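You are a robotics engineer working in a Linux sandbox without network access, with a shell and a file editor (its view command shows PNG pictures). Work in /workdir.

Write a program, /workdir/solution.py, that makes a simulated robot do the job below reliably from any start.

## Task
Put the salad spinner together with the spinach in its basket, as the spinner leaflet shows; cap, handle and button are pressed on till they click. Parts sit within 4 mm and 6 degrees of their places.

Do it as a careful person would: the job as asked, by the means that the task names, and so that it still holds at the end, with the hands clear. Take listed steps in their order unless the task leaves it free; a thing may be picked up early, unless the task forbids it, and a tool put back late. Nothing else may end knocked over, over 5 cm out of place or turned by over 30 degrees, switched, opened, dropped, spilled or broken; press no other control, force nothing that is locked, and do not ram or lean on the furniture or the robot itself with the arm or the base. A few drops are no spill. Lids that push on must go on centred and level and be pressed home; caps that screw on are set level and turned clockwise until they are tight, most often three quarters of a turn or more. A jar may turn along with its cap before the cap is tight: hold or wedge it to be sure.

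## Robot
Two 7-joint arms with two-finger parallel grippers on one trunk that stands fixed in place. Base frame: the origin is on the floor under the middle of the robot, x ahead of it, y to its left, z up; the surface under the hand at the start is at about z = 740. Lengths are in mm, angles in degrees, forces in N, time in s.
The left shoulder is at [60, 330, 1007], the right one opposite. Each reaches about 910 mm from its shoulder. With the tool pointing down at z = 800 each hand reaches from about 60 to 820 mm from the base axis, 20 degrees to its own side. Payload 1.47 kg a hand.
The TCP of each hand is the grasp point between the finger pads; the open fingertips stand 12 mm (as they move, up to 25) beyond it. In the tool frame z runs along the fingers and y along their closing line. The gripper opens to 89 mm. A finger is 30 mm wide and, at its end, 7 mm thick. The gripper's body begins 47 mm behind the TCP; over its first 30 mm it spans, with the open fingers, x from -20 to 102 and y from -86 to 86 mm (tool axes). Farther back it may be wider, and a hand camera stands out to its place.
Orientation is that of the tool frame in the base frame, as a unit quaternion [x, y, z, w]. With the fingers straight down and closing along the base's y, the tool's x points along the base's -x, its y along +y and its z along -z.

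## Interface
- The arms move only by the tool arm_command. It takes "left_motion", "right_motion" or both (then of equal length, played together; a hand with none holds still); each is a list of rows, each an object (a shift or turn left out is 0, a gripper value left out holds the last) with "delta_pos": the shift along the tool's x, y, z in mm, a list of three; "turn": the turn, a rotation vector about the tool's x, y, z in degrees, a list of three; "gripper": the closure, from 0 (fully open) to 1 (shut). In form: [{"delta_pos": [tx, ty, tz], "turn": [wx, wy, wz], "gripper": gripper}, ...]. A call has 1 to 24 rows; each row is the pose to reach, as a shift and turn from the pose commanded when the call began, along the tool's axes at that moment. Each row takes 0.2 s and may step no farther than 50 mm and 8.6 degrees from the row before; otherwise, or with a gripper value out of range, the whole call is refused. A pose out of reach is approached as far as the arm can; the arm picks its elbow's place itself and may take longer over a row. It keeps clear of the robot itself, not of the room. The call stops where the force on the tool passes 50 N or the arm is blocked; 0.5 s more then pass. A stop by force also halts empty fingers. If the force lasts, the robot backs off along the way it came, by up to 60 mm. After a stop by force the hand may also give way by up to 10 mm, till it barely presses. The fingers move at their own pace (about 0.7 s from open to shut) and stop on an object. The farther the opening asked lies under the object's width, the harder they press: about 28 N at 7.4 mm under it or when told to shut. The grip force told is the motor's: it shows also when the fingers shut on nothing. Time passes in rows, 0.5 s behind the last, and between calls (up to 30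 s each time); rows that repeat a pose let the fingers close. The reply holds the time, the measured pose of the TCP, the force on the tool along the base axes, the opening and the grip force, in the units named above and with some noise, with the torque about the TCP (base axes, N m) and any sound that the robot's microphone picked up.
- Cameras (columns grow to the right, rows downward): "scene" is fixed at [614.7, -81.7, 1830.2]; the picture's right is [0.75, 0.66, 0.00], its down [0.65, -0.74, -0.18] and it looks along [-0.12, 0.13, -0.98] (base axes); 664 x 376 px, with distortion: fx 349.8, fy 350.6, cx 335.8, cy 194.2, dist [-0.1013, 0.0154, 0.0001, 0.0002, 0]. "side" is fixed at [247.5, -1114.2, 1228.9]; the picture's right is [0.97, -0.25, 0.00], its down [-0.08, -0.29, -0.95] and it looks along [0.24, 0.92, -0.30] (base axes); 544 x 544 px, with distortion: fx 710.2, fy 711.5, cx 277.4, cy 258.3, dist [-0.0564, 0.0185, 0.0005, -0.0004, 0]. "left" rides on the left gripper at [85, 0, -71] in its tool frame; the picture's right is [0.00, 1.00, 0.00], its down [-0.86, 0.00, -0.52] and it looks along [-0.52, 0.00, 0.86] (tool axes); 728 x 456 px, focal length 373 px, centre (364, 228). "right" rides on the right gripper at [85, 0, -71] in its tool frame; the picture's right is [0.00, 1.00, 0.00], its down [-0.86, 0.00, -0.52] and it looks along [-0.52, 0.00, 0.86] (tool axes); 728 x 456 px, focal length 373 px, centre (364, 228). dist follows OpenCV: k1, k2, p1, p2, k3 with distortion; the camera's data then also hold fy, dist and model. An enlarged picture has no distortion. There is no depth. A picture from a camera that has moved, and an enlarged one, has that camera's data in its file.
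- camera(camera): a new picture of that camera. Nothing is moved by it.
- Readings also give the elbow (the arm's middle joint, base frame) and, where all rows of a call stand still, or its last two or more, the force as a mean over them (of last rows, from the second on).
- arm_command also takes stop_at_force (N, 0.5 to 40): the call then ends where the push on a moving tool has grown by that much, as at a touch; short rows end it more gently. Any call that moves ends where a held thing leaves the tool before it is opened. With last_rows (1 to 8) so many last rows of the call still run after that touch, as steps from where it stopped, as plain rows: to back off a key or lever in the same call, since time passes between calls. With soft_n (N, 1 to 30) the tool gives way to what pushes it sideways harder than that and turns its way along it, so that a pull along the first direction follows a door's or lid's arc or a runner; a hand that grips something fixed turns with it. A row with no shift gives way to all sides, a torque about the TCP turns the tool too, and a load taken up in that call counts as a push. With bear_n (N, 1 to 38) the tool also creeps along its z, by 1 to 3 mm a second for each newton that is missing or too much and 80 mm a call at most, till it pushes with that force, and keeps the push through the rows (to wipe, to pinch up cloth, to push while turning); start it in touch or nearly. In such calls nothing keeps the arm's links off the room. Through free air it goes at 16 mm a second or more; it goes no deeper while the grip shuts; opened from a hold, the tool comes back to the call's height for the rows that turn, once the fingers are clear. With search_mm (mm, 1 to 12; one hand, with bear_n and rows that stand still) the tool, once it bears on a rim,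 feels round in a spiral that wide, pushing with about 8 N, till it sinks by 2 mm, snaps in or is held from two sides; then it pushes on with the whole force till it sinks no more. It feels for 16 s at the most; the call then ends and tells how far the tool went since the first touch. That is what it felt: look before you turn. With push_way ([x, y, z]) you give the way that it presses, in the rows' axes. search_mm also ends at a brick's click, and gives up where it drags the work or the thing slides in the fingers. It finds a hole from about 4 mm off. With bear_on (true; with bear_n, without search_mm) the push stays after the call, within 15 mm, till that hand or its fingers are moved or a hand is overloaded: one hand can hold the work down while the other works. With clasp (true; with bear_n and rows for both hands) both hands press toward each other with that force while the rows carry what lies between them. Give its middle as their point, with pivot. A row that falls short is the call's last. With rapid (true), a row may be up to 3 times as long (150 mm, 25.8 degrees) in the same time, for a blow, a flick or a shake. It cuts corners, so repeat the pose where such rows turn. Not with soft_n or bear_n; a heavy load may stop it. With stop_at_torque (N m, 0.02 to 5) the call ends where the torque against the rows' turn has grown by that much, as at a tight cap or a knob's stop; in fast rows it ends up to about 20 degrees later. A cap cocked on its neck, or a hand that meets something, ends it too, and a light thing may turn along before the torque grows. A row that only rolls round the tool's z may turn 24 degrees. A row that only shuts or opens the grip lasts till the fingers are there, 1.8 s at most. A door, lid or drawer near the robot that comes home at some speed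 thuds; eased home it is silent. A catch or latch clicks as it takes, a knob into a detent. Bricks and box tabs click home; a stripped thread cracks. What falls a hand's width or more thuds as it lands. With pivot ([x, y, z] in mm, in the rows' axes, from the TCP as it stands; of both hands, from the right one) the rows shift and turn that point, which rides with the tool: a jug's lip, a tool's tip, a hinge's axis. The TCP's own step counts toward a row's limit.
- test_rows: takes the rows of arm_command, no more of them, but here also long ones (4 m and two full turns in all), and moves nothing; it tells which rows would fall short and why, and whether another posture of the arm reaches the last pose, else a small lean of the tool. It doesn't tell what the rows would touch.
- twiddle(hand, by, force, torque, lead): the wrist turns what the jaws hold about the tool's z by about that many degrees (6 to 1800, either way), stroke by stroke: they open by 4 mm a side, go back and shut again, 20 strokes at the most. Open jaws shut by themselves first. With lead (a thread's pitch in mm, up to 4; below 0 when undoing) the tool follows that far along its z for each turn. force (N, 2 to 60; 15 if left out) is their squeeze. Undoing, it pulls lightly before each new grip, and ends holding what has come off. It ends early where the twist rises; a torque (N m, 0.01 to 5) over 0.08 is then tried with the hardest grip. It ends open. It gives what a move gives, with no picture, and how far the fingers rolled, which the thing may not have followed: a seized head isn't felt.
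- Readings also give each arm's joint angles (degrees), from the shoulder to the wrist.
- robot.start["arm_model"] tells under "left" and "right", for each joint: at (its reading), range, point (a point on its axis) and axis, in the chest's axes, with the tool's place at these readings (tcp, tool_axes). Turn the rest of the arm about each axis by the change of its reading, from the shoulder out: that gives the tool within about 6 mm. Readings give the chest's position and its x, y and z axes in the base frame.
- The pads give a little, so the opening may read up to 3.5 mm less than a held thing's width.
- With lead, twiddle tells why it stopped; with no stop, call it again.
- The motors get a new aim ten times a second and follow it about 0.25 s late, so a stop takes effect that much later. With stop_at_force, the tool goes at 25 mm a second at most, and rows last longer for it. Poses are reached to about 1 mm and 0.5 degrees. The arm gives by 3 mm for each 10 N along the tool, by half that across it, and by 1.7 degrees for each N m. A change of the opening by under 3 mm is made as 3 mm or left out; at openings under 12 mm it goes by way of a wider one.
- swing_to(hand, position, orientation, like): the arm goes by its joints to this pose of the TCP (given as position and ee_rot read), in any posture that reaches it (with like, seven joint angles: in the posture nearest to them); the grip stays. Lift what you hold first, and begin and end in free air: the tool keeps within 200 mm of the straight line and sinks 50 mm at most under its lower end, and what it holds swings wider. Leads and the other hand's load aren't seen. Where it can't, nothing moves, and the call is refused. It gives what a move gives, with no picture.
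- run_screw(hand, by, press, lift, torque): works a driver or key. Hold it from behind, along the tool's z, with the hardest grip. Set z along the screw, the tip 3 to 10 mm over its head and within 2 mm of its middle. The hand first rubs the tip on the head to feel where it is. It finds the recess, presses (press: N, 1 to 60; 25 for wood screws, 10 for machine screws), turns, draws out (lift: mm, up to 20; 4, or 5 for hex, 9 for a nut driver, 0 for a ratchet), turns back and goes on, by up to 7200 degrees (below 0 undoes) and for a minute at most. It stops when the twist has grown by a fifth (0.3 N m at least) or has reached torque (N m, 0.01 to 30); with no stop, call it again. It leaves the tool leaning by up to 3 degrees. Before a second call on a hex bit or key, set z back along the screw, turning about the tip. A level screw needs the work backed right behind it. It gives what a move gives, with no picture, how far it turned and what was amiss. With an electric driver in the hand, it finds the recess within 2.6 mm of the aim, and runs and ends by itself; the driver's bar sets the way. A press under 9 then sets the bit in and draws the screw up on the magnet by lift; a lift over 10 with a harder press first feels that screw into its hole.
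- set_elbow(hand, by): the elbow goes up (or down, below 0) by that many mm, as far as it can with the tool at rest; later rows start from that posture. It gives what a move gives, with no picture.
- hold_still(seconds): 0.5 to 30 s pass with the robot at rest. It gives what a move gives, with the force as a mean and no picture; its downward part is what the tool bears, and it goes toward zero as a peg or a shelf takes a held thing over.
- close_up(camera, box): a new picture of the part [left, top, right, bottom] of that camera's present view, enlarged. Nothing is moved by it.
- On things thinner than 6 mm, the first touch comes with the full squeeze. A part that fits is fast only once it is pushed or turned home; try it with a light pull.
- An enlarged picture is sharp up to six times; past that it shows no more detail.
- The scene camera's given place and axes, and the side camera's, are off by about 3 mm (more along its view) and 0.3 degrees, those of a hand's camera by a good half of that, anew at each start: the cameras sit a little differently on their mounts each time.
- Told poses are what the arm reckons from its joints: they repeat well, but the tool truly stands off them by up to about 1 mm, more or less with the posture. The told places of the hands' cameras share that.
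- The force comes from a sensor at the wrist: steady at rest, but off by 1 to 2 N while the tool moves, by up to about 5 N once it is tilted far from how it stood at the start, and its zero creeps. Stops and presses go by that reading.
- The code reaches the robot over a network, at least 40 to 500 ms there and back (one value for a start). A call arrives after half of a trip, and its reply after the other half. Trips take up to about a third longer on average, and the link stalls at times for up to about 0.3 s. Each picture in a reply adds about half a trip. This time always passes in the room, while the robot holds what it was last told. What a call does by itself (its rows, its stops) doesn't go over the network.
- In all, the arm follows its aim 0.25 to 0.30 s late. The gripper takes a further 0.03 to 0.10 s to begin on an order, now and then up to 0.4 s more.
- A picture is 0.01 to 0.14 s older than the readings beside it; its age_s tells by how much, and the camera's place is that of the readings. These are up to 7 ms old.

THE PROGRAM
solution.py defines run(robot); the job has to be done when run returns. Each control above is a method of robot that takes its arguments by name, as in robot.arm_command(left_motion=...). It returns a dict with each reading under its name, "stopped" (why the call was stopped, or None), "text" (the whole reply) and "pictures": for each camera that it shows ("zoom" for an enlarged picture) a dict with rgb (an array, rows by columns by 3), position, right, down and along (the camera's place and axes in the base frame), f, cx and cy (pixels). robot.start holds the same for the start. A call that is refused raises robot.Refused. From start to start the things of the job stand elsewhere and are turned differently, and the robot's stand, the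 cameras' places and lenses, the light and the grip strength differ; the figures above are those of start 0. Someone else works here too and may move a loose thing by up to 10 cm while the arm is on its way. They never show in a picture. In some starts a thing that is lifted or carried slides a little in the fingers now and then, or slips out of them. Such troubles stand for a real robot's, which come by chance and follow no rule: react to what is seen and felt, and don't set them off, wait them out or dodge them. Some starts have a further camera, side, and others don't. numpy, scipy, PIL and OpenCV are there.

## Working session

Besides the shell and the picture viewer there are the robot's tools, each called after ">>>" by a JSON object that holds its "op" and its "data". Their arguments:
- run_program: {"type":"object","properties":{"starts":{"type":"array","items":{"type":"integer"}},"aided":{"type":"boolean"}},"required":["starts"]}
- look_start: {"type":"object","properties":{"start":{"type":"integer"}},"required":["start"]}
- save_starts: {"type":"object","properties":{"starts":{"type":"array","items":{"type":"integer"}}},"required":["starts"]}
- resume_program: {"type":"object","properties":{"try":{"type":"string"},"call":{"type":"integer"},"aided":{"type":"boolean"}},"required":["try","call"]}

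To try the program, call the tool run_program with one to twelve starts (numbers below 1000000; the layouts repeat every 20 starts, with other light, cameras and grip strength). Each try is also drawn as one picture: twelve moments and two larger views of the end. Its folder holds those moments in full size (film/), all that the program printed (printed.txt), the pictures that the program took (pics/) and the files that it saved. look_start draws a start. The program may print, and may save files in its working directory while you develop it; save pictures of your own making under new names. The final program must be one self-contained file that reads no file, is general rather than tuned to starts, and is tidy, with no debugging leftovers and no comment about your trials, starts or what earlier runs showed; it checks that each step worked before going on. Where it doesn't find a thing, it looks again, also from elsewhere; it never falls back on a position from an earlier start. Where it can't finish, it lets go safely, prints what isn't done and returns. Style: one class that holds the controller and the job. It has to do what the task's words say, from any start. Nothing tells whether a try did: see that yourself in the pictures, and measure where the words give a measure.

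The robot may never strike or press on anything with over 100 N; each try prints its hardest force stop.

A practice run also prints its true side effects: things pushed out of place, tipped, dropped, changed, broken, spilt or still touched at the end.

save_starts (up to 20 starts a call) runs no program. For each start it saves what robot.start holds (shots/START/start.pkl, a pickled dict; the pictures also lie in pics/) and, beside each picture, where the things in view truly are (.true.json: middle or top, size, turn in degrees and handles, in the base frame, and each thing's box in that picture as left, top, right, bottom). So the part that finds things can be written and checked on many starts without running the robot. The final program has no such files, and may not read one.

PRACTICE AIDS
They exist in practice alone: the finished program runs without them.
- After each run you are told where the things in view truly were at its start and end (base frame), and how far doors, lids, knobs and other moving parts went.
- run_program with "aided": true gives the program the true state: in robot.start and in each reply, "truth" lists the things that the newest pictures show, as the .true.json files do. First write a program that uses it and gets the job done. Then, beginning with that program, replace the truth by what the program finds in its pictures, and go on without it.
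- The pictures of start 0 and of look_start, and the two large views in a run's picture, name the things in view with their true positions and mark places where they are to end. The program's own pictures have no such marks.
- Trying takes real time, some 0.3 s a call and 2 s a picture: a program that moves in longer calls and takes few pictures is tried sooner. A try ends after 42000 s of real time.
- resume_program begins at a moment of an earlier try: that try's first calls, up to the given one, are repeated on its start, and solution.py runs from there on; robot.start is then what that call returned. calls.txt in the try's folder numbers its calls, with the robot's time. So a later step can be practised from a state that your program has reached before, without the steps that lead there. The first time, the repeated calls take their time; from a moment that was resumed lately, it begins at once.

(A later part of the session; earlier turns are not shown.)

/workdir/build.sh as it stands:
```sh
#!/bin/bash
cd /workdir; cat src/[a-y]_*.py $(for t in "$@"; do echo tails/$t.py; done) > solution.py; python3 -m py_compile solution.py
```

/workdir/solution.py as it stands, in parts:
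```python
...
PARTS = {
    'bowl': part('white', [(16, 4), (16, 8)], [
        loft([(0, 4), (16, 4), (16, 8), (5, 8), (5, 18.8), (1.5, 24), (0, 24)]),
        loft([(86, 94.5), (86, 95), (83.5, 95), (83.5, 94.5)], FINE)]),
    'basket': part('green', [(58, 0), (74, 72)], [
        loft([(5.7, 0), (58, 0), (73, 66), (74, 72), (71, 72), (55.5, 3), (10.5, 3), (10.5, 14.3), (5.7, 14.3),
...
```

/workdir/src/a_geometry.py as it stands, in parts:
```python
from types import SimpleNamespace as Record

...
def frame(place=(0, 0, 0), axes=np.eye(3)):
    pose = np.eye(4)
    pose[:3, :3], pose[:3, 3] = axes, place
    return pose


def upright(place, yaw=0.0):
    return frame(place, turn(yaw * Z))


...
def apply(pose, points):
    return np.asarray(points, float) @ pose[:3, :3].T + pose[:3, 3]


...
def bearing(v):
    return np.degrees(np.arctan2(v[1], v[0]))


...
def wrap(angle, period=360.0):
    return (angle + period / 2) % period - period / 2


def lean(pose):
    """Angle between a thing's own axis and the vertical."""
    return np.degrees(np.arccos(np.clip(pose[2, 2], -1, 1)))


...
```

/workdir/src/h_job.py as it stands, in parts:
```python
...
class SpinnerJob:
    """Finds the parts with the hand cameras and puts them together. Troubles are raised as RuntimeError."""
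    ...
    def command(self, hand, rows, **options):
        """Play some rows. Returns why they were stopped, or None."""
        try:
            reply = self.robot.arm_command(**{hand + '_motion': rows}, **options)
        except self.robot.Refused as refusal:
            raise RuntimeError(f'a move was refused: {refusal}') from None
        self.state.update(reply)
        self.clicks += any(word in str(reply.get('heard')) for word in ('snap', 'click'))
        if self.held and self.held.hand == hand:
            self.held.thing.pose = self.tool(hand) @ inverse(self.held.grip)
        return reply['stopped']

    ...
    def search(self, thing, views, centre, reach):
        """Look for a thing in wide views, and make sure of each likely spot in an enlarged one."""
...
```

```bash
cd /workdir && df -h . | tail -1; du -sh runs; tail -25 runs/014_start10/printed.txt | cut -c1-250; ls runs/014_start10/pics | head -8; tail -3 runs/014_start10/calls.txt | cut -c1-300
python3 - <<'E'
p='/workdir/src/h_job.py'; s=open(p).read()
s=s.replace('''        self.clicks += any(word in str(reply.get('heard')) for word in ('snap', 'click'))
''','''        self.clicks += bool(re.search('heard:.*(snap|click)', reply['text']))
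''')
open(p,'w').write(s)
p='/workdir/src/a_geometry.py'; s=open(p).read()
s=s.replace('from types import','import re\nfrom types import')
open(p,'w').write(s)
E
cat > tails/log.py <<'E'


# ---- development logging
import pickle,sys,time,traceback
np.set_printoptions(precision=1,suppress=True,linewidth=200)
_L=open('log.txt','w',buffering=1); _D=Record(k=0,truth=[],job=None,calls=0)
def log(*a): print(*a,file=_L)
_print=print
def print(*a): _print(*a); log('PRINT',*a)
def _kind(part): return [k for k,p in PARTS.items() if p is part][0]
def _err(kind,pose):
    h=PARTS[kind].height; c=apply(pose,h/2*Z); T=[t for t in _D.truth if t['name'].endswith(kind)]
    if not T: return 'at %s lean %.1f yaw %.1f'%(pose[:3,3],lean(pose),bearing(pose[:3,0]))
    t=min(T,key=lambda t:np.linalg.norm(t['centre']-c)); p=PARTS[kind].period
    if kind=='bowl': c=apply(pose,47.5*Z)
    return 'err %s yaw %.1f lean %.1f/%s true %s'%(c-t['centre'],wrap(bearing(pose[:3,0])-t['yaw'],p) if p else 0,lean(pose),t['tilt'],t['centre'])
def _caller(n=2): return sys._getframe(n).f_code.co_name
_measure=measure
def measure(view,part,*a,**k):
    pose,s=_measure(view,part,*a,**k)
    log('  MEASURE',_caller(),_caller(3),_kind(part),'#%d'%view.k,'score %.2f'%s,_err(_kind(part),pose))
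    pickle.dump((_kind(part),pose,a,{q:v for q,v in k.items()}) if 0 else (_kind(part),pose),open('v%03d.fit'%view.k,'wb'))
    return pose,s
_spots=spots
def spots(view,part,centre,reach,most=4):
    r=_spots(view,part,centre,reach,most)
    log('  SPOTS',_caller(),_kind(part),'#%d'%view.k,reach,*['%.2f@%d,%d'%(s,*p[:2]) for s,p in r[:5]], _err('spinach',upright(r[0][1])) if r and part is PARTS['spinach'] and most==1 else '')
    return r
_make_view=make_view
def make_view(picture,tool,opening,**k):
    v=_make_view(picture,tool,opening,**k); _D.k+=1; v.k=_D.k
    j=_D.job
    pickle.dump(dict(picture,rgb=cv2.imencode('.jpg',picture['rgb'],[cv2.IMWRITE_JPEG_QUALITY,98,cv2.IMWRITE_JPEG_SAMPLING_FACTOR,cv2.IMWRITE_JPEG_SAMPLING_FACTOR_444])[1],tool=tool,opening=opening,lens=k,truth=_D.truth,
        poses=[(t.name,t.pose,t.seated) for t in j.things],why=(_caller(3),_caller(4))),open('v%03d.pkl'%v.k,'wb'))
    return v
class _Robot:
    def __init__(s,r): s.r=r; s.start=r.start; s.Refused=r.Refused
    def __getattr__(s,n):
        f=getattr(s.r,n)
        def call(**k):
            r=f(**k); _D.calls+=1
            if r.get('truth'): _D.truth=r['truth']
            if n=='arm_command':
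                h=[q for q in k if q.endswith('_motion')][0][:-7]; rows=k[h+'_motion']
                extra=[l[:60 if 'as much as was asked' in l else 330] for l in r['text'].split('\n') if not l.startswith(('left_','right_','time','chest'))]
                st=[x.name for x in traceback.extract_stack()[-7:-2] if x.name not in('follow','persist','run','move','assemble')]
                T=frame(r[h+'_position'],Rotation.from_quat(r[h+'_ee_rot']).as_matrix())
                log(_D.calls,'%.0fs'%r['time'],h[0],'/'.join(st),len(rows),np.array(r[h+'_position']),'yaw %.0f lean %.0f'%(wrap(bearing(T[:3,1])-90),180-lean(T)),'F',np.array(r[h+'_contact_force']),'o',r[h+'_opening'],r[h+'_grip_force'],'J',*np.round(r[h+'_joint angles']).astype(int).tolist(),*['%s=%s'%(q,v) for q,v in k.items() if q in('bear_n','search_mm')],extra or '')
            return r
        return call
def _wrap(name,after):
    f=getattr(SpinnerJob,name)
    def g(self,*a,**k):
        r=f(self,*a,**k); after(self,r,*a,**k); return r
    g.__code__=g.__code__.replace(co_name='run'); setattr(SpinnerJob,name,g)
_wrap('sight_seat',lambda s,r,hand,t: log('  SEAT',t.name,'#%d'%_D.k,r,_err(t.base,s.named[t.base].pose)))
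_wrap('verify',lambda s,r,hand,t: log('DONE',t.name,_err(t.name,t.pose)))
def run(robot):
    _D.job=j=SpinnerJob(_Robot(robot)); t0=time.process_time()
    try: j.run()
    except Exception: print(traceback.format_exc()[-900:])
    log('cpu',time.process_time()-t0,'calls',_D.calls)
E
./build.sh log && wc -l solution.py
```

```text
/dev/vda        252G  2.6G   79G   4% /
1.1G	runs
   TRUTH bowl [573.0, -13.0, 788.0] -84.0 0 [740.0, 835.0] {}
   TRUTH wheel [572.0, -54.0, 853.0] -93.0 0 [839.0, 866.0] {}
r [578.3  34.  879.9] -> [578.2, 34.0, 879.8] F [1.0, 0.2, 13.0] o 0.0 22.0 J 26 36 12 82 -9 62 -50 
   TRUTH button [654.0, 262.0, 756.0] -34.0 77 [736.0, 775.0] {}
   TRUTH bowl [573.0, -13.0, 788.0] -84.0 0 [740.0, 835.0] {}
   TRUTH wheel [573.0, -54.0, 853.0] -93.0 0 [839.0, 866.0] {}
r [578.2  34.  879.8] -> [578.3, 34.1, 879.8] F [-0.8, -0.2, 19.4] o 0.0 22.2 J 26 36 12 81 -9 62 -50 
   TRUTH button [654.0, 262.0, 756.0] -34.0 77 [736.0, 775.0] {}
   TRUTH bowl [573.0, -13.0, 788.0] -84.0 0 [740.0, 836.0] {}
   TRUTH wheel [573.0, -54.0, 853.0] -93.0 0 [839.0, 866.0] {}
r [578.3  34.1 879.8] -> [578.3, 34.1, 879.7] F [-1.8, -0.1, 31.5] o 0.0 22.1 J 26 36 13 82 -9 62 -50 
   TRUTH button [654.0, 262.0, 756.0] -34.0 77 [736.0, 775.0] {}
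   TRUTH bowl [573.0, -13.0, 788.0] -84.0 0 [740.0, 836.0] {}
   TRUTH wheel [573.0, -54.0, 853.0] -93.0 0 [839.0, 866.0] {}
r [578.3  34.1 879.7] -> [578.3, 34.1, 879.6] F [1.0, 0.4, 35.8] o 0.0 21.8 J 26 36 13 82 -9 61 -50 
   TRUTH button [654.0, 262.0, 756.0] -34.0 77 [736.0, 775.0] {}
   TRUTH bowl [573.0, -13.0, 788.0] -84.0 0 [740.0, 836.0] {}
   TRUTH wheel [573.0, -54.0, 853.0] -93.0 0 [839.0, 866.0] {}
r [578.3  34.1 879.6] -> [574.4, 31.1, 879.9] F [0.3, 0.2, 2.5] o 0.0 22.1 J 26 37 13 81 -9 64 -50 
r [574.4  31.1 909.9] -> [574.0, 30.9, 908.4] F [0.1, 0.4, -0.4] o 0.0 20.5 J 26 35 13 78 -8 68 -50 
   TRUTH button [654.0, 262.0, 756.0] -34.0 77 [736.0, 775.0] {}
   TRUTH lid [571.0, -14.0, 846.0] -91.0 0 [829.0, 862.0] {}
   TRUTH bowl [572.0, -13.0, 788.0] -84.0 0 [740.0, 835.0] {}
r [574.   30.9 958.4] -> [573.3, 31.2, 958.4] F [0.1, -0.1, -0.6] o 0.0 20.1 J 26 34 13 73 -8 75 -50 
l [571.  262.4 884.6] -> [570.1, 263.5, 884.8] F [0.5, 0.3, 0.3] o 87.8 0.2 J 10 29 -29 108 68 88 40 
000_left.json
000_left.png
000_right.json
000_right.png
000_scene.json
000_scene.png
000_side.json
000_side.png
227 291.6 s close_up
228 293.4 s arm_command
229 293.4 s close_up
1221 solution.py
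```

>>> {"op": "run_program", "data": {"starts": [0], "aided": true}}

```text
start 0: the program crashed; ended at 5 s after 1 calls; force stops 0; side effects: none; picture: runs/016_start0/film.png
truly, at the start (base frame, mm): spinner bowl middle [584.0, 96.0, 788.0], turned -92.0 degrees; spinner basket middle [614.0, 298.0, 780.0], turned -90.0 degrees; bunch of fresh spinach middle [659.0, 424.0, 764.0], turned 21.0 degrees; bunch of fresh spinach middle [588.0, 425.0, 764.0], turned -30.0 degrees; bunch of fresh spinach middle [449.0, 229.0, 764.0], turned -46.0 degrees; drive disc middle [480.0, 402.0, 765.0], turned -90.0 degrees; spinner lid middle [601.0, -148.0, 760.0], turned -90.0 degrees; small gear middle [545.0, -300.0, 752.0], turned 61.0 degrees; crank wheel middle [459.0, -154.0, 757.0], turned -159.0 degrees; axle cap middle [655.0, -282.0, 751.0], turned 177.0 degrees; crank handle middle [411.0, -278.0, 755.0], turned -115.0 degrees; brake button middle [459.0, -322.0, 759.0], turned 1.0 degrees; grey tray middle [548.0, -190.0, 745.0], turned -90.0 degrees; grey tray middle [548.0, 350.0, 745.0], turned -90.0 degrees
truly, at the end (base frame, mm): spinner bowl middle [584.0, 96.0, 788.0], turned -92.0 degrees; spinner basket middle [614.0, 298.0, 780.0], turned -90.0 degrees; bunch of fresh spinach middle [659.0, 424.0, 764.0], turned 21.0 degrees; bunch of fresh spinach middle [588.0, 425.0, 764.0], turned -30.0 degrees; bunch of fresh spinach middle [449.0, 229.0, 764.0], turned -46.0 degrees; drive disc middle [480.0, 402.0, 765.0], turned -90.0 degrees; spinner lid middle [601.0, -148.0, 760.0], turned -90.0 degrees; small gear middle [545.0, -300.0, 752.0], turned 61.0 degrees; crank wheel middle [459.0, -154.0, 757.0], turned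 -159.0 degrees; axle cap middle [655.0, -282.0, 751.0], turned 177.0 degrees; crank handle middle [411.0, -278.0, 755.0], turned -115.0 degrees; brake button middle [459.0, -322.0, 759.0], turned 1.0 degrees; grey tray middle [548.0, -190.0, 745.0], turned -90.0 degrees; grey tray middle [548.0, 350.0, 745.0], turned -90.0 degrees
self.persist(self.survey)
    ~~~~~~~~~~~~^^^^^^^^^^^^^
  File "solution.py", line 1130, in persist
    return action(*arguments)
  File "solution.py", line 802, in survey
    self.travel(hand, looking(np.array([520, 260 * SIDE[hand], TRAY]), 430, 180, 0), WIDEST)
    ~~~~~~~~~~~^^^^^^^^^^^^^^^^^^^^^^^^^^^^^^^^^^^^^^^^^^^^^^^^^^^^^^^^^^^^^^^^^^^^^^^^^^^^^
  File "solution.py", line 737, in travel
    self.move(hand, *path[1:], pace=35)
    ~~~~~~~~~^^^^^^^^^^^^^^^^^^^^^^^^^^
  File "solution.py", line 681, in move
    stopped = self.follow(hand, path, pace)
  File "solution.py", line 674, in follow
    stopped = self.command(hand, rows, **options)
  File "solution.py", line 659, in command
    reply = self.robot.arm_command(**{hand + '_motion': rows}, **options)
  File "solution.py", line 1207, in call
    log(_D.calls,'%.0fs'%r['time'],h[0],'/'.join(st),len(rows),np.array(r[h+'_position']),'yaw %.0f lean %.0f'%(wrap(bearing(T[:3,1])-90),180-lean(T)),'F',np.array(r[h+'_contact_force']),'o',r[h+'_opening'],r[h+'_grip_force'],'J',*np.round(r[h+'_joint angles']).astype(int).tolist(),*['%s=%s'%(q,v) for q,v in k.items() if q in('bear_n','search_mm')],extra or '')
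    ~~~^^^^^^^^^^^^^^^^^^^^^^^^^^^^^^^^^^^^^^^^^^^^^^^^^^^^^^^^^^^^^^^^^^^^^^^^^^^^^^^^^^^^^^^^^^^^^^^^^^^^^^^^^^^^^^^^^^^^^^^^^^^^^^^^^^^^^^^^^^^^^^^^^^^^^^^^^^^^^^^^^^^^^^^^^^^^^^^^^^^^^^^^^^^^^^^^^^^^^^^^^^^^^^^^^^^^^^^^^^^^^^^^^^^^^^^^^^^^^^^^^^^^^^^^^^^^^^^^^^^^^^^^^^^^^^^^^^^^^^^^^^^^^^^^^^^^^^^^^^^^^^^^^^^^^^^^^^^^^^^^^^^^^^^^^^^^^^^^^^^^^^^^^^^^^^^^^^^^
  File "solution.py", line 1166, in log
    def log(*a): print(*a,file=_L)
                 ~~~~~^^^^^^^^^^^^
TypeError: print() got an unexpected keyword argument 'file'

During handling of the above exception, another exception occurred:

Traceback (most recent call last):
  File "solution.py", line 1220, in run
    except Exception: print(traceback.format_exc()[-900:])
                      ~~~~~^^^^^^^^^^^^^^^^^^^^^^^^^^^^^^^
  File "solution.py", line 1168, in print
    def print(*a): _print(*a); log('PRINT',*a)
                               ~~~^^^^^^^^^^^^
  File "solution.py", line 1166, in log
    def log(*a): print(*a,file=_L)
                 ~~~~~^^^^^^^^^^^^
TypeError: print() got an unexpected keyword argument 'file'
```

```bash
cd /workdir && sed -i 's/^def log(\*a): print(\*a,file=_L)/def log(*a): _print(*a,file=_L)/' tails/log.py && ./build.sh log
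```

```text
(no output)
```

>>> {"op": "run_program", "data": {"starts": [0], "aided": true}}

```text
start 0: the program ran to its end; ended at 566 s after 273 calls; force stops 0; side effects: none; picture: runs/017_start0/film.png
truly, at the start (base frame, mm): spinner bowl middle [584.0, 96.0, 788.0], turned -92.0 degrees; spinner basket middle [614.0, 298.0, 780.0], turned -90.0 degrees; bunch of fresh spinach middle [659.0, 424.0, 764.0], turned 21.0 degrees; bunch of fresh spinach middle [588.0, 425.0, 764.0], turned -30.0 degrees; bunch of fresh spinach middle [449.0, 229.0, 764.0], turned -46.0 degrees; drive disc middle [480.0, 402.0, 765.0], turned -90.0 degrees; spinner lid middle [601.0, -148.0, 760.0], turned -90.0 degrees; small gear middle [545.0, -300.0, 752.0], turned 61.0 degrees; crank wheel middle [459.0, -154.0, 757.0], turned -159.0 degrees; axle cap middle [655.0, -282.0, 751.0], turned 177.0 degrees; crank handle middle [411.0, -278.0, 755.0], turned -115.0 degrees; brake button middle [459.0, -322.0, 759.0], turned 1.0 degrees; grey tray middle [548.0, -190.0, 745.0], turned -90.0 degrees; grey tray middle [548.0, 350.0, 745.0], turned -90.0 degrees
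truly, at the end (base frame, mm): spinner bowl middle [590.0, 98.0, 788.0], turned -93.0 degrees; spinner basket middle [591.0, 99.0, 784.0], turned -136.0 degrees; bunch of fresh spinach middle [623.0, 116.0, 771.0], turned 57.0 degrees; bunch of fresh spinach middle [567.0, 119.0, 771.0], turned -176.0 degrees; bunch of fresh spinach middle [566.0, 72.0, 771.0], turned -35.0 degrees; drive disc middle [590.0, 97.0, 835.0], turned -136.0 degrees; spinner lid middle [589.0, 97.0, 846.0], turned -37.0 degrees; small gear middle [552.0, -138.0, 752.0], turned -21.0 degrees; crank wheel middle [459.0, -154.0, 757.0], turned -159.0 degrees; axle cap middle [655.0, -282.0, 751.0], turned 177.0 degrees; crank handle middle [411.0, -278.0, 755.0], turned -123.0 degrees; brake button middle [459.0, -322.0, 759.0], turned 1.0 degrees; grey tray middle [548.0, -190.0, 745.0], turned -90.0 degrees; grey tray middle [548.0, 350.0, 745.0], turned -90.0 degrees; spinner leaflet middle [843.0, 119.0, 873.0], turned -84.0 degrees
Trying again: the basket is no longer where it was.
Trying again: the spinach is not in the fingers.
Trying again: the left arm was stopped: stopped in row 2 (left hand): the held thing left the tool; the commanded pose is now the measured one.
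Trying again: the left arm was stopped: stopped in row 1 (left hand): the held thing left the tool; the commanded pose is now the measured one.
Trying again: the gear does not go onto its seat.
Trying again: the gear does not go onto its seat.
Trying again: the gear does not go onto its seat.
Trying again: the gear does not go onto its seat.
Trying again: the gear does not go onto its seat.
Stopped because the gear does not go onto its seat. Not in place: gear, wheel, cap, handle, button
```

```bash
cd /workdir && cut -c1-210 runs/017_start0/log.txt | sed -n 1,150p
```

```text
1 5s l survey/travel 20 [ 472.3  244.5 1063.2] yaw 147 lean 25 F [0.7 1.  1.9] o 88.8 0.0 J 9 -30 4 138 -4 48 -21 ["left joints allow a turn about the tool's z of: [200.0, -240.0]"]
2 6s l survey/travel 5 [ 483.7  259.8 1069.6] yaw -180 lean 31 F [0.7 0.7 2.7] o 88.8 0.0 J 0 -32 10 141 0 40 10 ["left joints allow a turn about the tool's z of: [230.0, -210.0]"]
4 12s r survey/travel 20 [ 472.5 -242.5 1063.3] yaw -147 lean 25 F [0.2 0.5 0. ] o 88.8 0.1 J 40 -32 -21 137 -25 52 -4 ["right joints allow a turn about the tool's z of: [240.0, -200.0]"]
5 14s r survey/travel 5 [ 484.9 -259.7 1069.5] yaw -180 lean 31 F [ 0.2  0.2 -0.1] o 88.8 0.0 J 31 -33 -17 140 -24 43 28 ["right joints allow a turn about the tool's z of: [210.0, -230.0]"]
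  SPOTS search bowl #2 330 1.00@585,93 0.79@680,228 0.75@766,89 0.69@577,145 0.66@452,-149 
  SPOTS search bowl #4 330 1.00@583,96 0.70@678,-69 0.63@768,35 0.59@415,-312 0.55@762,101 
  SPOTS identify bowl #5 10 1.00@583,93 
  MEASURE identify search bowl #5 score 0.69 err [ 0.5 -0.8 -0.7] yaw 0.0 lean 0.1/0 true [584.0, 96.0, 788.0]
  SPOTS search basket #2 650 0.76@610,296 0.24@717,342 0.22@701,227 0.20@588,-75 0.20@626,440 
  SPOTS search basket #4 650 0.70@589,-164 0.22@364,-264 0.12@484,-302 0.09@675,-86 0.07@559,27 
  SPOTS identify basket #6 10 0.85@608,295 
  MEASURE identify search basket #6 score 0.73 err [-1.  -0.2 -1.3] yaw 0.0 lean 0.1/0 true [614.0, 298.0, 780.0]
  SPOTS search spinach #2 650 0.93@447,228 0.91@658,423 0.89@586,423 0.41@684,305 0.35@679,276 
  SPOTS search spinach #4 650 0.35@407,-276 0.26@605,-93 0.19@589,-129 0.12@434,-292 0.11@586,-160 
  SPOTS identify spinach #7 10 0.94@447,228 err [-1.  -0.2 -0. ] yaw 0.0 lean 0.0/0 true [449.0, 229.0, 764.0]
  SPOTS search spinach #2 650 0.93@447,228 0.91@658,423 0.89@586,423 0.41@684,305 0.35@679,276 
  SPOTS search spinach #4 650 0.35@407,-276 0.26@605,-93 0.19@589,-129 0.12@434,-292 0.11@586,-160 
  SPOTS identify spinach #8 10 0.88@657,423 err [-1.2 -0.3 -0. ] yaw 0.0 lean 0.0/0 true [659.0, 424.0, 764.0]
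  SPOTS search spinach #2 650 0.93@447,228 0.91@658,423 0.89@586,423 0.41@684,305 0.35@679,276 
  SPOTS search spinach #4 650 0.35@407,-276 0.26@605,-93 0.19@589,-129 0.12@434,-292 0.11@586,-160 
  SPOTS identify spinach #9 10 0.94@586,424 err [-1.5 -1.   0. ] yaw 0.0 lean 0.0/0 true [588.0, 425.0, 764.0]
  SPOTS search disc #2 650 1.00@477,400 0.63@528,271 0.62@716,177 0.50@728,404 0.49@474,-119 
  SPOTS search disc #4 650 0.63@278,-316 0.52@474,-263 0.50@589,-151 0.50@692,-13 0.49@412,-167 
  SPOTS identify disc #10 10 1.00@478,398 
  MEASURE identify search disc #10 score 0.77 err [-1.3 -0.4 -1.5] yaw -3.1 lean 0.3/0 true [480.0, 402.0, 765.0]
  SPOTS search lid #2 650 0.97@630,305 0.73@601,-145 0.23@774,223 0.22@732,411 0.19@621,489 
  SPOTS search lid #4 650 0.94@599,-149 0.14@332,-263 0.12@480,-309 0.07@564,76 0.05@725,120 
  SPOTS identify lid #11 10 0.99@598,-149 
  MEASURE identify search lid #11 score 0.83 err [-0.2 -0.2  0.7] yaw 0.0 lean 0.1/0 true [601.0, -148.0, 760.0]
  SPOTS search gear #2 650 0.19@424,190 0.16@510,-26 0.16@379,235 0.16@660,-25 0.15@426,-26 
  SPOTS search gear #4 650 0.71@544,-300 0.16@747,-96 0.15@364,-203 0.15@745,-77 0.15@368,-400 
  SPOTS identify gear #12 10 0.99@544,-300 
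  MEASURE identify search gear #12 score 0.76 err [-0.1  0.  -0.7] yaw -0.3 lean 0.3/0 true [545.0, -300.0, 752.0]
  SPOTS search wheel #2 650 0.71@690,392 0.67@607,266 0.64@589,318 0.62@591,130 0.62@756,214 
  SPOTS search wheel #4 650 1.00@458,-153 0.99@294,-357 0.58@664,-243 0.55@610,101 0.54@561,109 
  SPOTS identify wheel #13 10 1.00@458,-153 
  MEASURE identify search wheel #13 score 0.62 err [-0.3  0.5 -1.2] yaw 0.1 lean 0.1/0 true [459.0, -154.0, 757.0]
  SPOTS search cap #2 650 0.40@473,-139 0.35@454,-134 0.34@441,-138 0.32@342,114 0.31@414,214 
  SPOTS search cap #4 650 0.90@654,-281 0.41@342,-239 0.37@425,-621 0.37@348,-639 0.35@440,-621 
  SPOTS identify cap #14 10 0.86@653,-283 
  MEASURE identify search cap #14 score 0.87 err [-0.   0.1 -0.1] yaw 0.0 lean 0.2/0 true [655.0, -282.0, 751.0]
  SPOTS search handle #2 650 0.43@447,234 0.42@666,434 0.42@756,171 0.41@579,428 0.39@646,373 
  SPOTS search handle #4 650 0.61@413,-271 0.31@622,-78 0.26@590,-75 0.25@653,-98 0.25@673,-135 
  SPOTS identify handle #15 10 0.56@412,-271 
  MEASURE identify search handle #15 score 0.81 err [-0.5  0.1 -1.1] yaw 0.0 lean 84.6/84 true [411.0, -278.0, 755.0]
  SPOTS search button #2 650 0.04@755,270 0.04@755,251 0.03@738,260 0.02@753,168 0.02@761,147 
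  SPOTS search button #4 650 1.00@458,-322 0.06@440,-327 0.03@456,-341 0.02@556,-292 0.02@478,-318 
  SPOTS identify button #16 10 1.00@458,-321 
  MEASURE identify search button #16 score 0.88 err [-0.2  0.  -1. ] yaw 0.0 lean 0.1/0 true [459.0, -322.0, 759.0]
19 36s r hand_for/park/travel 14 [ 583.9 -167.5 1037.5] yaw 90 lean 24 F [-0.1  0.   0.3] o 88.8 0.1 J 28 11 -22 96 29 73 88 ["right joints allow a turn about the tool's z of: [90.0, -260.0]"]
20 38s l gauge_base/look_at/travel 6 [ 586.9   95.  1006. ] yaw -180 lean 21 F [0.6 1.  1.8] o 88.8 0.0 J 1 7 26 110 -17 47 37 ["left joints allow a turn about the tool's z of: [210.0, -140.0]"]
  MEASURE inspect gauge_base bowl #17 score 0.68 err [ 0.4 -0.5 -1.4] yaw 0.0 lean 0.1/0 true [584.0, 96.0, 788.0]
22 41s l find/look_at/travel 6 [ 581.3  280.2 1039.7] yaw -150 lean 31 F [0.6 1.3 2.1] o 88.8 0.0 J -7 -8 18 123 -26 44 57 ["left joints allow a turn about the tool's z of: [230.0, -120.0]"]
  SPOTS search basket #18 40 1.00@612,297 
  SPOTS identify basket #19 10 0.99@613,297 
  MEASURE identify search basket #19 score 0.71 err [-0.9 -0.4 -1.3] yaw 0.0 lean 0.0/0 true [614.0, 298.0, 780.0]
  SPOTS review spinach #18 5 0.85@447,228 err [-1.4 -0.3  0. ] yaw 0.0 lean 0.0/0 true [449.0, 229.0, 764.0]
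  SPOTS review spinach #18 5 0.95@658,423 err [-0.3 -0.6 -0. ] yaw 0.0 lean 0.0/0 true [659.0, 424.0, 764.0]
  SPOTS review spinach #18 5 0.89@586,423 err [-1.1 -1.2  0. ] yaw 0.0 lean 0.0/0 true [588.0, 425.0, 764.0]
  SPOTS review disc #18 5 1.00@478,399 
25 45s l take/travel 13 [613.4 297.5 864.3] yaw 120 lean 0 F [ 0.1 -0.1  0.4] o 88.8 0.1 J -14 24 20 105 -10 53 -50 ["left joints allow a turn about the tool's z of: [150.0, -240.0]"]
26 46s l take/travel/set_fingers 1 [613.3 297.5 864.3] yaw 120 lean 0 F [0.1 0.1 0. ] o 30.0 0.0 J -14 24 20 105 -10 53 -50 ["left joints allow a turn about the tool's z of: [150.0, -240.0]"]
27 48s l take/travel/feel 2 [613.5 297.4 854.7] yaw 120 lean 0 F [0.1 0.4 0.4] o 29.7 0.1 J -14 24 20 106 -10 52 -50 ["left joints allow a turn about the tool's z of: [150.0, -240.0]"]
  MEASURE inspect take basket #20 score 0.07 err [-19.  -20.   -1.4] yaw 0.0 lean 0.1/0 true [630.0, 324.0, 780.0]
PRINT Trying again: the basket is no longer where it was.
29 50s l gauge_base/look_at/travel 2 [613.2 297.6 876.6] yaw 120 lean 0 F [-0.2 -0.2 -0.3] o 29.7 0.0 J -14 22 20 105 -10 54 -51 ["left joints allow a turn about the tool's z of: [150.0, -240.0]"]
30 52s l gauge_base/look_at/travel 8 [ 586.8   94.1 1004.9] yaw 120 lean 21 F [0.6 0.4 1. ] o 29.7 0.1 J -9 9 31 107 11 50 -45 ["left joints allow a turn about the tool's z of: [170.0, -220.0]"]
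31 53s l gauge_base/look_at/travel/set_fingers 1 [ 586.8   93.8 1005.4] yaw 120 lean 21 F [0.6 0.2 1.1] o 88.8 0.0 J -9 9 31 107 11 50 -45 ["left joints allow a turn about the tool's z of: [170.0, -220.0]"]
  MEASURE inspect gauge_base bowl #21 score 0.67 err [ 0.3  0.3 -1.5] yaw 0.0 lean 0.2/0 true [584.0, 96.0, 788.0]
33 56s l find/look_at/travel 7 [ 595.3  328.  1039.3] yaw 120 lean 31 F [0.9 0.2 1.7] o 88.4 0.0 J -27 2 17 109 33 62 -85 ["left joints allow a turn about the tool's z of: [90.0, -260.0]"]
  SPOTS search basket #22 40 0.96@629,324 
  SPOTS identify basket #23 10 0.97@629,324 
  MEASURE identify search basket #23 score 0.67 err [-0.4  0.  -1.4] yaw 0.0 lean 0.0/0 true [630.0, 324.0, 780.0]
  SPOTS review spinach #22 5 0.95@447,229 err [-1.  0. -0.] yaw 0.0 lean 0.0/0 true [449.0, 229.0, 764.0]
  SPOTS review spinach #22 5 0.62@658,422 err [-0.9 -1.   0. ] yaw 0.0 lean 0.0/0 true [659.0, 424.0, 764.0]
  SPOTS review spinach #22 5 0.70@585,424 err [-2.5 -0.7 -0. ] yaw 0.0 lean 0.0/0 true [588.0, 425.0, 764.0]
  SPOTS review disc #22 5 1.00@478,399 
36 62s l take/travel 19 [629.8 324.6 863.5] yaw -105 lean 0 F [0.1 0.2 0. ] o 88.8 0.0 J -3 25 4 101 -2 54 77 ["left joints allow a turn about the tool's z of: [280.0, -110.0]"]
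37 63s l take/travel/set_fingers 1 [629.7 324.5 863.8] yaw -105 lean 0 F [-0.1  0.   0.1] o 30.4 0.1 J -3 25 4 101 -2 54 77 ["left joints allow a turn about the tool's z of: [280.0, -110.0]"]
38 64s l take/travel/feel 2 [629.4 324.5 854.4] yaw -105 lean 0 F [-0.1  0.2  0.1] o 30.4 0.1 J -3 26 4 102 -2 53 77 ["left joints allow a turn about the tool's z of: [280.0, -130.0]"]
  MEASURE inspect take basket #24 score 0.69 err [-0.5 -1.5 -0.7] yaw 0.0 lean 0.0/0 true [630.0, 324.0, 780.0]
40 66s l take 1 [630.3 322.1 851.7] yaw -105 lean 0 F [0.  0.  0.1] o 30.4 0.1 J -3 26 4 102 -2 52 77 ["left joints allow a turn about the tool's z of: [280.0, -130.0]"]
41 70s l take/feel 20 [628.8 322.3 801.8] yaw -105 lean 0 F [-0.2  0.2  0.2] o 30.4 0.0 J -2 31 4 104 -2 46 78 ["left joints allow a turn about the tool's z of: [280.0, -130.0]"]
42 74s l take/feel 12 [629.9 321.9 773.2] yaw -105 lean 0 F [-0.1 -0.1  0. ] o 30.4 0.0 J -2 34 3 104 -2 42 77 ["left joints allow a turn about the tool's z of: [280.0, -130.0]"]
43 75s l take/set_fingers 1 [629.8 321.9 773. ] yaw -105 lean 0 F [ 0.2 -0.2  0.1] o 21.1 27.9 J -2 34 3 104 -2 42 77 ["left joints allow a turn about the tool's z of: [280.0, -130.0]"]
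44 76s l take/rise 3 [629.5 322.  793.8] yaw -105 lean 0 F [-0.1  0.1 -0.7] o 21.1 27.5 J -2 31 3 104 -2 44 77 ["left joints allow a turn about the tool's z of: [280.0, -130.0]"]
45 78s l put/travel 5 [629.4 322.3 881.2] yaw -105 lean 0 F [ 0.   0.1 -0.6] o 21.1 28.2 J -2 24 3 100 -1 56 76 ["left joints allow a turn about the tool's z of: [280.0, -110.0]"]
46 80s l put/travel 7 [584.7  95.5 882.8] yaw -105 lean 0 F [ 0.1 -0.3 -0.5] o 21.1 27.6 J 14 25 11 99 -5 57 102 ["left joints allow a turn about the tool's z of: [310.0, -80.0]"]
  MEASURE measure_hold put basket #25 score 0.53 err [-0.5 -0.8 -1.2] yaw 0.0 lean 0.1/0 true [586.0, 97.0, 890.0]
  MEASURE inspect watch_spinner bowl #26 score 0.55 err [-1.1 -1.1 -1. ] yaw 0.0 lean 0.1/0 true [584.0, 96.0, 788.0]
49 82s l put 1 [583.2  95.7 879.5] yaw -105 lean 0 F [-0.2 -0.2 -0.3] o 21.1 27.6 J 15 25 11 99 -6 56 102 ["left joints allow a turn about the tool's z of: [310.0, -80.0]"]
50 84s l put 2 [583.6  96.1 875.1] yaw -105 lean 0 F [-0.3 -0.1 -0.7] o 21.1 27.8 J 14 25 11 99 -5 56 102 ["left joints allow a turn about the tool's z of: [310.0, -80.0]"]
51 87s l put/feel 15 [583.7  95.3 805. ] yaw -105 lean 0 F [ 0.   0.2 -0.5] o 21.1 27.6 J 16 31 10 103 -7 46 103 ["left joints allow a turn about the tool's z of: [310.0, -110.0]"]
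52 92s l put/insert/feel 18 [584.5  95.3 777.1] yaw -105 lean 1 F [-0.1 -0.1  0.4] o 21.1 28.0 J 16 34 9 103 -7 43 103 ["left joints allow a turn about the tool's z of: [310.0, -110.0]", 'stopped in row 17 (lef
53 93s l put/set_fingers 1 [583.7  96.  777. ] yaw -105 lean 1 F [ 0.3  0.1 -0.1] o 30.4 0.0 J 16 34 9 103 -7 43 103 ["left joints allow a turn about the tool's z of: [310.0, -110.0]"]
54 94s l put/rise 4 [583.4  95.4 806.8] yaw -105 lean 1 F [ 0.  -0.1 -0.2] o 30.4 0.0 J 16 31 10 102 -6 47 103 ["left joints allow a turn about the tool's z of: [310.0, -110.0]"]
55 96s l verify/look_at/travel 4 [583.2  95.1 877.1] yaw -105 lean 1 F [ 0.1 -0.1 -0.1] o 30.4 0.0 J 15 25 10 99 -4 56 102 ["left joints allow a turn about the tool's z of: [310.0, -80.0]"]
56 98s l verify/look_at/travel 5 [591.3 107.  967. ] yaw -120 lean 16 F [0.1 0.6 0.3] o 30.4 0.0 J 22 20 8 92 -20 69 97 ["left joints allow a turn about the tool's z of: [280.0, -80.0]"]
57 99s l verify/look_at/travel/set_fingers 1 [591.6 106.8 967.4] yaw -120 lean 16 F [-0.3  0.6  0.5] o 88.8 0.1 J 22 20 8 92 -20 69 97 ["left joints allow a turn about the tool's z of: [280.0, -80.0]"]
  MEASURE inspect verify basket #27 score 0.71 err [-0.8 -1.6 -1.1] yaw 0.0 lean 0.3/0 true [585.0, 97.0, 784.0]
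DONE basket err [-0.9 -1.7 -1. ] yaw 0.0 lean 0.0/0 true [585.0, 97.0, 784.0]
59 102s l find/look_at/travel 7 [ 416.8  210.3 1039.9] yaw -150 lean 31 F [0.6 1.2 2.2] o 88.8 0.1 J 24 -34 7 143 -27 57 73 ["left joints allow a turn about the tool's z of: [270.0, -160.0]"]
  SPOTS search spinach #28 40 0.97@447,227 0.16@475,213 0.15@420,243 0.13@430,200 0.12@474,247 
  SPOTS identify spinach #29 10 0.97@447,227 err [-1.2 -1.   0. ] yaw 0.0 lean 0.0/0 true [449.0, 229.0, 764.0]
  SPOTS review disc #28 5 1.00@478,399 
62 106s l take/travel 8 [442.3 228.5 867.5] yaw 180 lean 12 F [-0.3 -0.5 -0.5] o 88.8 0.0 J 26 3 -13 129 4 60 11 ["left joints allow a turn about the tool's z of: [180.0, -160.0]"]
63 108s l take/travel/set_fingers 1 [442.5 228.7 866.5] yaw -180 lean 12 F [-0.3 -0.2 -0.4] o 48.8 0.0 J 26 3 -13 129 4 60 11 ["left joints allow a turn about the tool's z of: [180.0, -160.0]"]
64 110s l take/travel/feel 9 [443.4 228.3 823. ] yaw -180 lean 12 F [-0.2 -0.1 -0.6] o 48.8 0.1 J 26 8 -12 132 5 52 10 ["left joints allow a turn about the tool's z of: [180.0, -170.0]"]
  SPOTS inspect spinach #30 11 0.71@446,229 err [-2.6  0.4  0. ] yaw 0.0 lean 0.0/0 true [449.0, 229.0, 764.0]
66 112s l take 2 [442.7 229.1 818.2] yaw 180 lean 12 F [-0.1 -0.4 -0.5] o 48.8 0.0 J 26 8 -12 132 6 52 9 ["left joints allow a turn about the tool's z of: [180.0, -170.0]"]
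67 115s l take/feel 12 [442.4 229.4 788.7] yaw -180 lean 12 F [ 0.  -0.3 -0.4] o 48.8 0.0 J 25 12 -12 133 7 46 8 ["left joints allow a turn about the tool's z of: [190.0, -170.0]"]
68 116s l take/set_fingers 1 [442.3 229.5 788.8] yaw -180 lean 12 F [ 0.2 -0.3 -0.5] o 36.3 0.0 J 25 12 -12 133 7 46 8 ["left joints allow a turn about the tool's z of: [190.0, -170.0]"]
PRINT Trying again: the spinach is not in the fingers.
69 118s l find/look_at/travel 5 [440.8 229.5 807.1] yaw -180 lean 12 F [-0.1 -0.6 -0.7] o 37.3 0.0 J 25 9 -12 133 6 49 9 ["left joints allow a turn about the tool's z of: [190.0, -170.0]", 'stopped in row 2 (le
PRINT Trying again: the left arm was stopped: stopped in row 2 (left hand): the held thing left the tool; the commanded pose is now the measured one.
70 119s l find/look_at/travel 4 [440.3 230.4 878.5] yaw -180 lean 12 F [-0.1 -0.3 -0.9] o 37.3 0.1 J 25 1 -12 130 3 61 12 ["left joints allow a turn about the tool's z of: [180.0, -160.0]"]
71 121s l find/look_at/travel 7 [ 415.6  211.5 1039.9] yaw -150 lean 31 F [0.2 1.1 2.1] o 37.3 0.1 J 23 -34 8 143 -27 57 72 ["left joints allow a turn about the tool's z of: [270.0, -160.0]"]
72 123s l find/look_at/travel/set_fingers 1 [ 415.7  211.1 1039.8] yaw -150 lean 31 F [0.6 1.3 2. ] o 88.8 0.0 J 23 -34 8 143 -27 57 72 ["left joints allow a turn about the tool's z of: [270.0, -160.0]"]
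  SPOTS search spinach #31 40 0.94@447,227 0.15@475,208 0.15@428,201 0.14@417,235 0.13@475,247 
  SPOTS identify spinach #32 10 0.97@447,228 err [-1.6 -0.8 -0. ] yaw 0.0 lean 0.0/0 true [449.0, 229.0, 764.0]
  SPOTS review disc #31 5 1.00@478,399 
75 126s l take/travel 8 [442.7 226.7 867.3] yaw -180 lean 12 F [-0.1 -0.2 -0.8] o 88.8 0.1 J 26 3 -12 130 4 60 11 ["left joints allow a turn about the tool's z of: [180.0, -160.0]"]
76 128s l take/travel/set_fingers 1 [442.5 226.9 867.4] yaw 180 lean 12 F [-0.2 -0.5 -0.6] o 48.8 0.1 J 26 3 -12 130 4 60 11 ["left joints allow a turn about the tool's z of: [180.0, -160.0]"]
77 131s l take/travel/feel 10 [443.6 228.8 821.3] yaw -180 lean 12 F [-0.2 -0.4 -0.4] o 48.8 0.0 J 25 8 -12 132 5 52 10 ["left joints allow a turn about the tool's z of: [180.0, -170.0]"]
  SPOTS inspect spinach #33 11 0.70@446,229 err [-2.7  0.3  0. ] yaw 0.0 lean 0.0/0 true [449.0, 229.0, 764.0]
79 132s l take 1 [441.6 228.9 818.6] yaw -180 lean 12 F [-0.2 -0.2 -0.3] o 48.8 0.0 J 25 8 -12 133 6 51 9 ["left joints allow a turn about the tool's z of: [180.0, -170.0]"]
80 135s l take/feel 13 [442.3 229.3 788.6] yaw 180 lean 12 F [ 0.  -0.3 -0.5] o 48.8 0.1 J 25 12 -11 133 7 47 8 ["left joints allow a turn about the tool's z of: [190.0, -170.0]"]
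81 137s l take/set_fingers 1 [442.3 229.4 789. ] yaw -180 lean 12 F [-0.1 -0.2 -0.2] o 37.0 8.9 J 25 12 -11 133 7 47 8 ["left joints allow a turn about the tool's z of: [190.0, -170.0]"]
82 137s l take/rise 3 [442.  229.4 794.6] yaw -180 lean 12 F [-0.3 -0.5 -0.6] o 37.6 1.8 J 25 11 -12 133 6 48 9 ["left joints allow a turn about the tool's z of: [190.0, -170.0]", 'stopped in row 1 (left hand):
PRINT Trying again: the left arm was stopped: stopped in row 1 (left hand): the held thing left the tool; the commanded pose is now the measured one.
83 139s l put/travel 6 [441.9 229.5 896.9] yaw 180 lean 12 F [-0.2 -0.2 -0.9] o 37.6 1.5 J 25 0 -12 128 3 64 12 ["left joints allow a turn about the tool's z of: [180.0, -160.0]"]
84 143s l put/travel 13 [584.   62.  897.7] yaw -90 lean 0 F [-0.3  0.  -0.2] o 37.6 1.5 J 37 27 -13 93 7 61 113 ["left joints allow a turn about the tool's z of: [320.0, -70.0]"]
  MEASURE inspect watch_spinner basket #34 score 0.54 err [-2.  -0.7 -1.2] yaw 0.0 lean 0.3/0 true [585.0, 97.0, 784.0]
86 144s l put 1 [584.6  62.9 894.5] yaw -90 lean 0 F [-0.1  0.4  0.1] o 37.6 1.7 J 38 27 -13 94 6 60 113 ["left joints allow a turn about the tool's z of: [320.0, -70.0]"]
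87 146s l put 2 [583.5  61.9 890. ] yaw -90 lean 0 F [0.1 0.2 0. ] o 37.6 2.0 J 37 27 -12 94 7 60 113 ["left joints allow a turn about the tool's z of: [320.0, -70.0]"]
88 149s l put/feel 14 [584.   62.4 823. ] yaw -90 lean 0 F [-0.1  0.1  0.2] o 37.6 2.0 J 37 32 -12 98 8 51 112 ["left joints allow a turn about the tool's z of: [320.0, -90.0]"]
89 153s l put/insert/feel 17 [584.6  62.3 801.6] yaw -90 lean 0 F [-0.1 -0.2  0.2] o 37.6 1.4 J 37 34 -11 98 9 48 112 ["left joints allow a turn about the tool's z of: [320.0, -90.0]", 'stopped in row 14 (left 
90 154s l put/set_fingers 1 [584.4  62.2 801.8] yaw -90 lean 0 F [-0.1 -0.1  0.2] o 46.5 0.0 J 37 34 -12 98 8 48 112 ["left joints allow a turn about the tool's z of: [320.0, -90.0]"]
91 155s l put/rise 4 [584.1  62.6 832.5] yaw -90 lean 0 F [ 0.   0.1 -0.3] o 46.5 0.0 J 37 31 -12 98 8 52 112 ["left joints allow a turn about the tool's z of: [320.0, -90.0]"]
DONE spinach err [-0.2 15.5 -1. ] yaw 0.0 lean 0.0/72 true [585.0, 60.0, 771.0]
92 157s l find/look_at/travel 3 [584.7  62.5 874.2] yaw -90 lean 0 F [ 0.   0.2 -0.8] o 46.5 0.1 J 38 28 -13 95 7 57 113 ["left joints allow a turn about the tool's z of: [320.0, -90.0]"]
93 160s l find/look_at/travel 11 [ 640.   392.5 1040.2] yaw -120 lean 31 F [0.3 0.5 1.4] o 46.5 0.1 J 26 10 -26 102 -27 57 74 ["left joints allow a turn about the tool's z of: [250.0, -100.0]"]
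94 161s l find/look_at/travel/set_fingers 1 [ 639.9  392.3 1040.2] yaw -120 lean 31 F [0.1 0.8 1.2] o 88.4 0.0 J 26 10 -26 102 -27 57 74 ["left joints allow a turn about the tool's z of: [250.0, -100.0]"]
  SPOTS search spinach #35 40 0.98@658,422 0.15@634,402 0.13@683,443 0.13@676,397 0.12@642,451 
  SPOTS identify spinach #36 10 0.99@657,422 err [-1.1 -1.4 -0. ] yaw 0.0 lean 0.0/0 true [659.0, 424.0, 764.0]
  SPOTS review spinach #35 5 0.86@586,423 err [-1.7 -1.7  0. ] yaw 0.0 lean 0.0/0 true [588.0, 425.0, 764.0]
  SPOTS review disc #35 5 0.93@475,399 
97 167s l take/travel 20 [656.5 422.3 874.7] yaw 102 lean 30 F [ 1.1 -0.2  0.7] o 88.4 0.1 J -23 37 6 83 27 71 -106 ["left joints allow a turn about the tool's z of: [110.0, -290.0]"]
98 169s l take/travel 2 [657.7 425.3 871. ] yaw 90 lean 34 F [ 1.2 -0.2  0.7] o 88.4 0.0 J -25 41 7 78 28 76 -120 ["left joints allow a turn about the tool's z of: [60.0, -310.0]"]
99 170s l take/travel/set_fingers 1 [657.8 425.3 871.3] yaw 90 lean 34 F [1.1 0.  0.6] o 49.5 0.0 J -25 41 7 78 28 76 -120 ["left joints allow a turn about the tool's z of: [60.0, -310.0]"]
```

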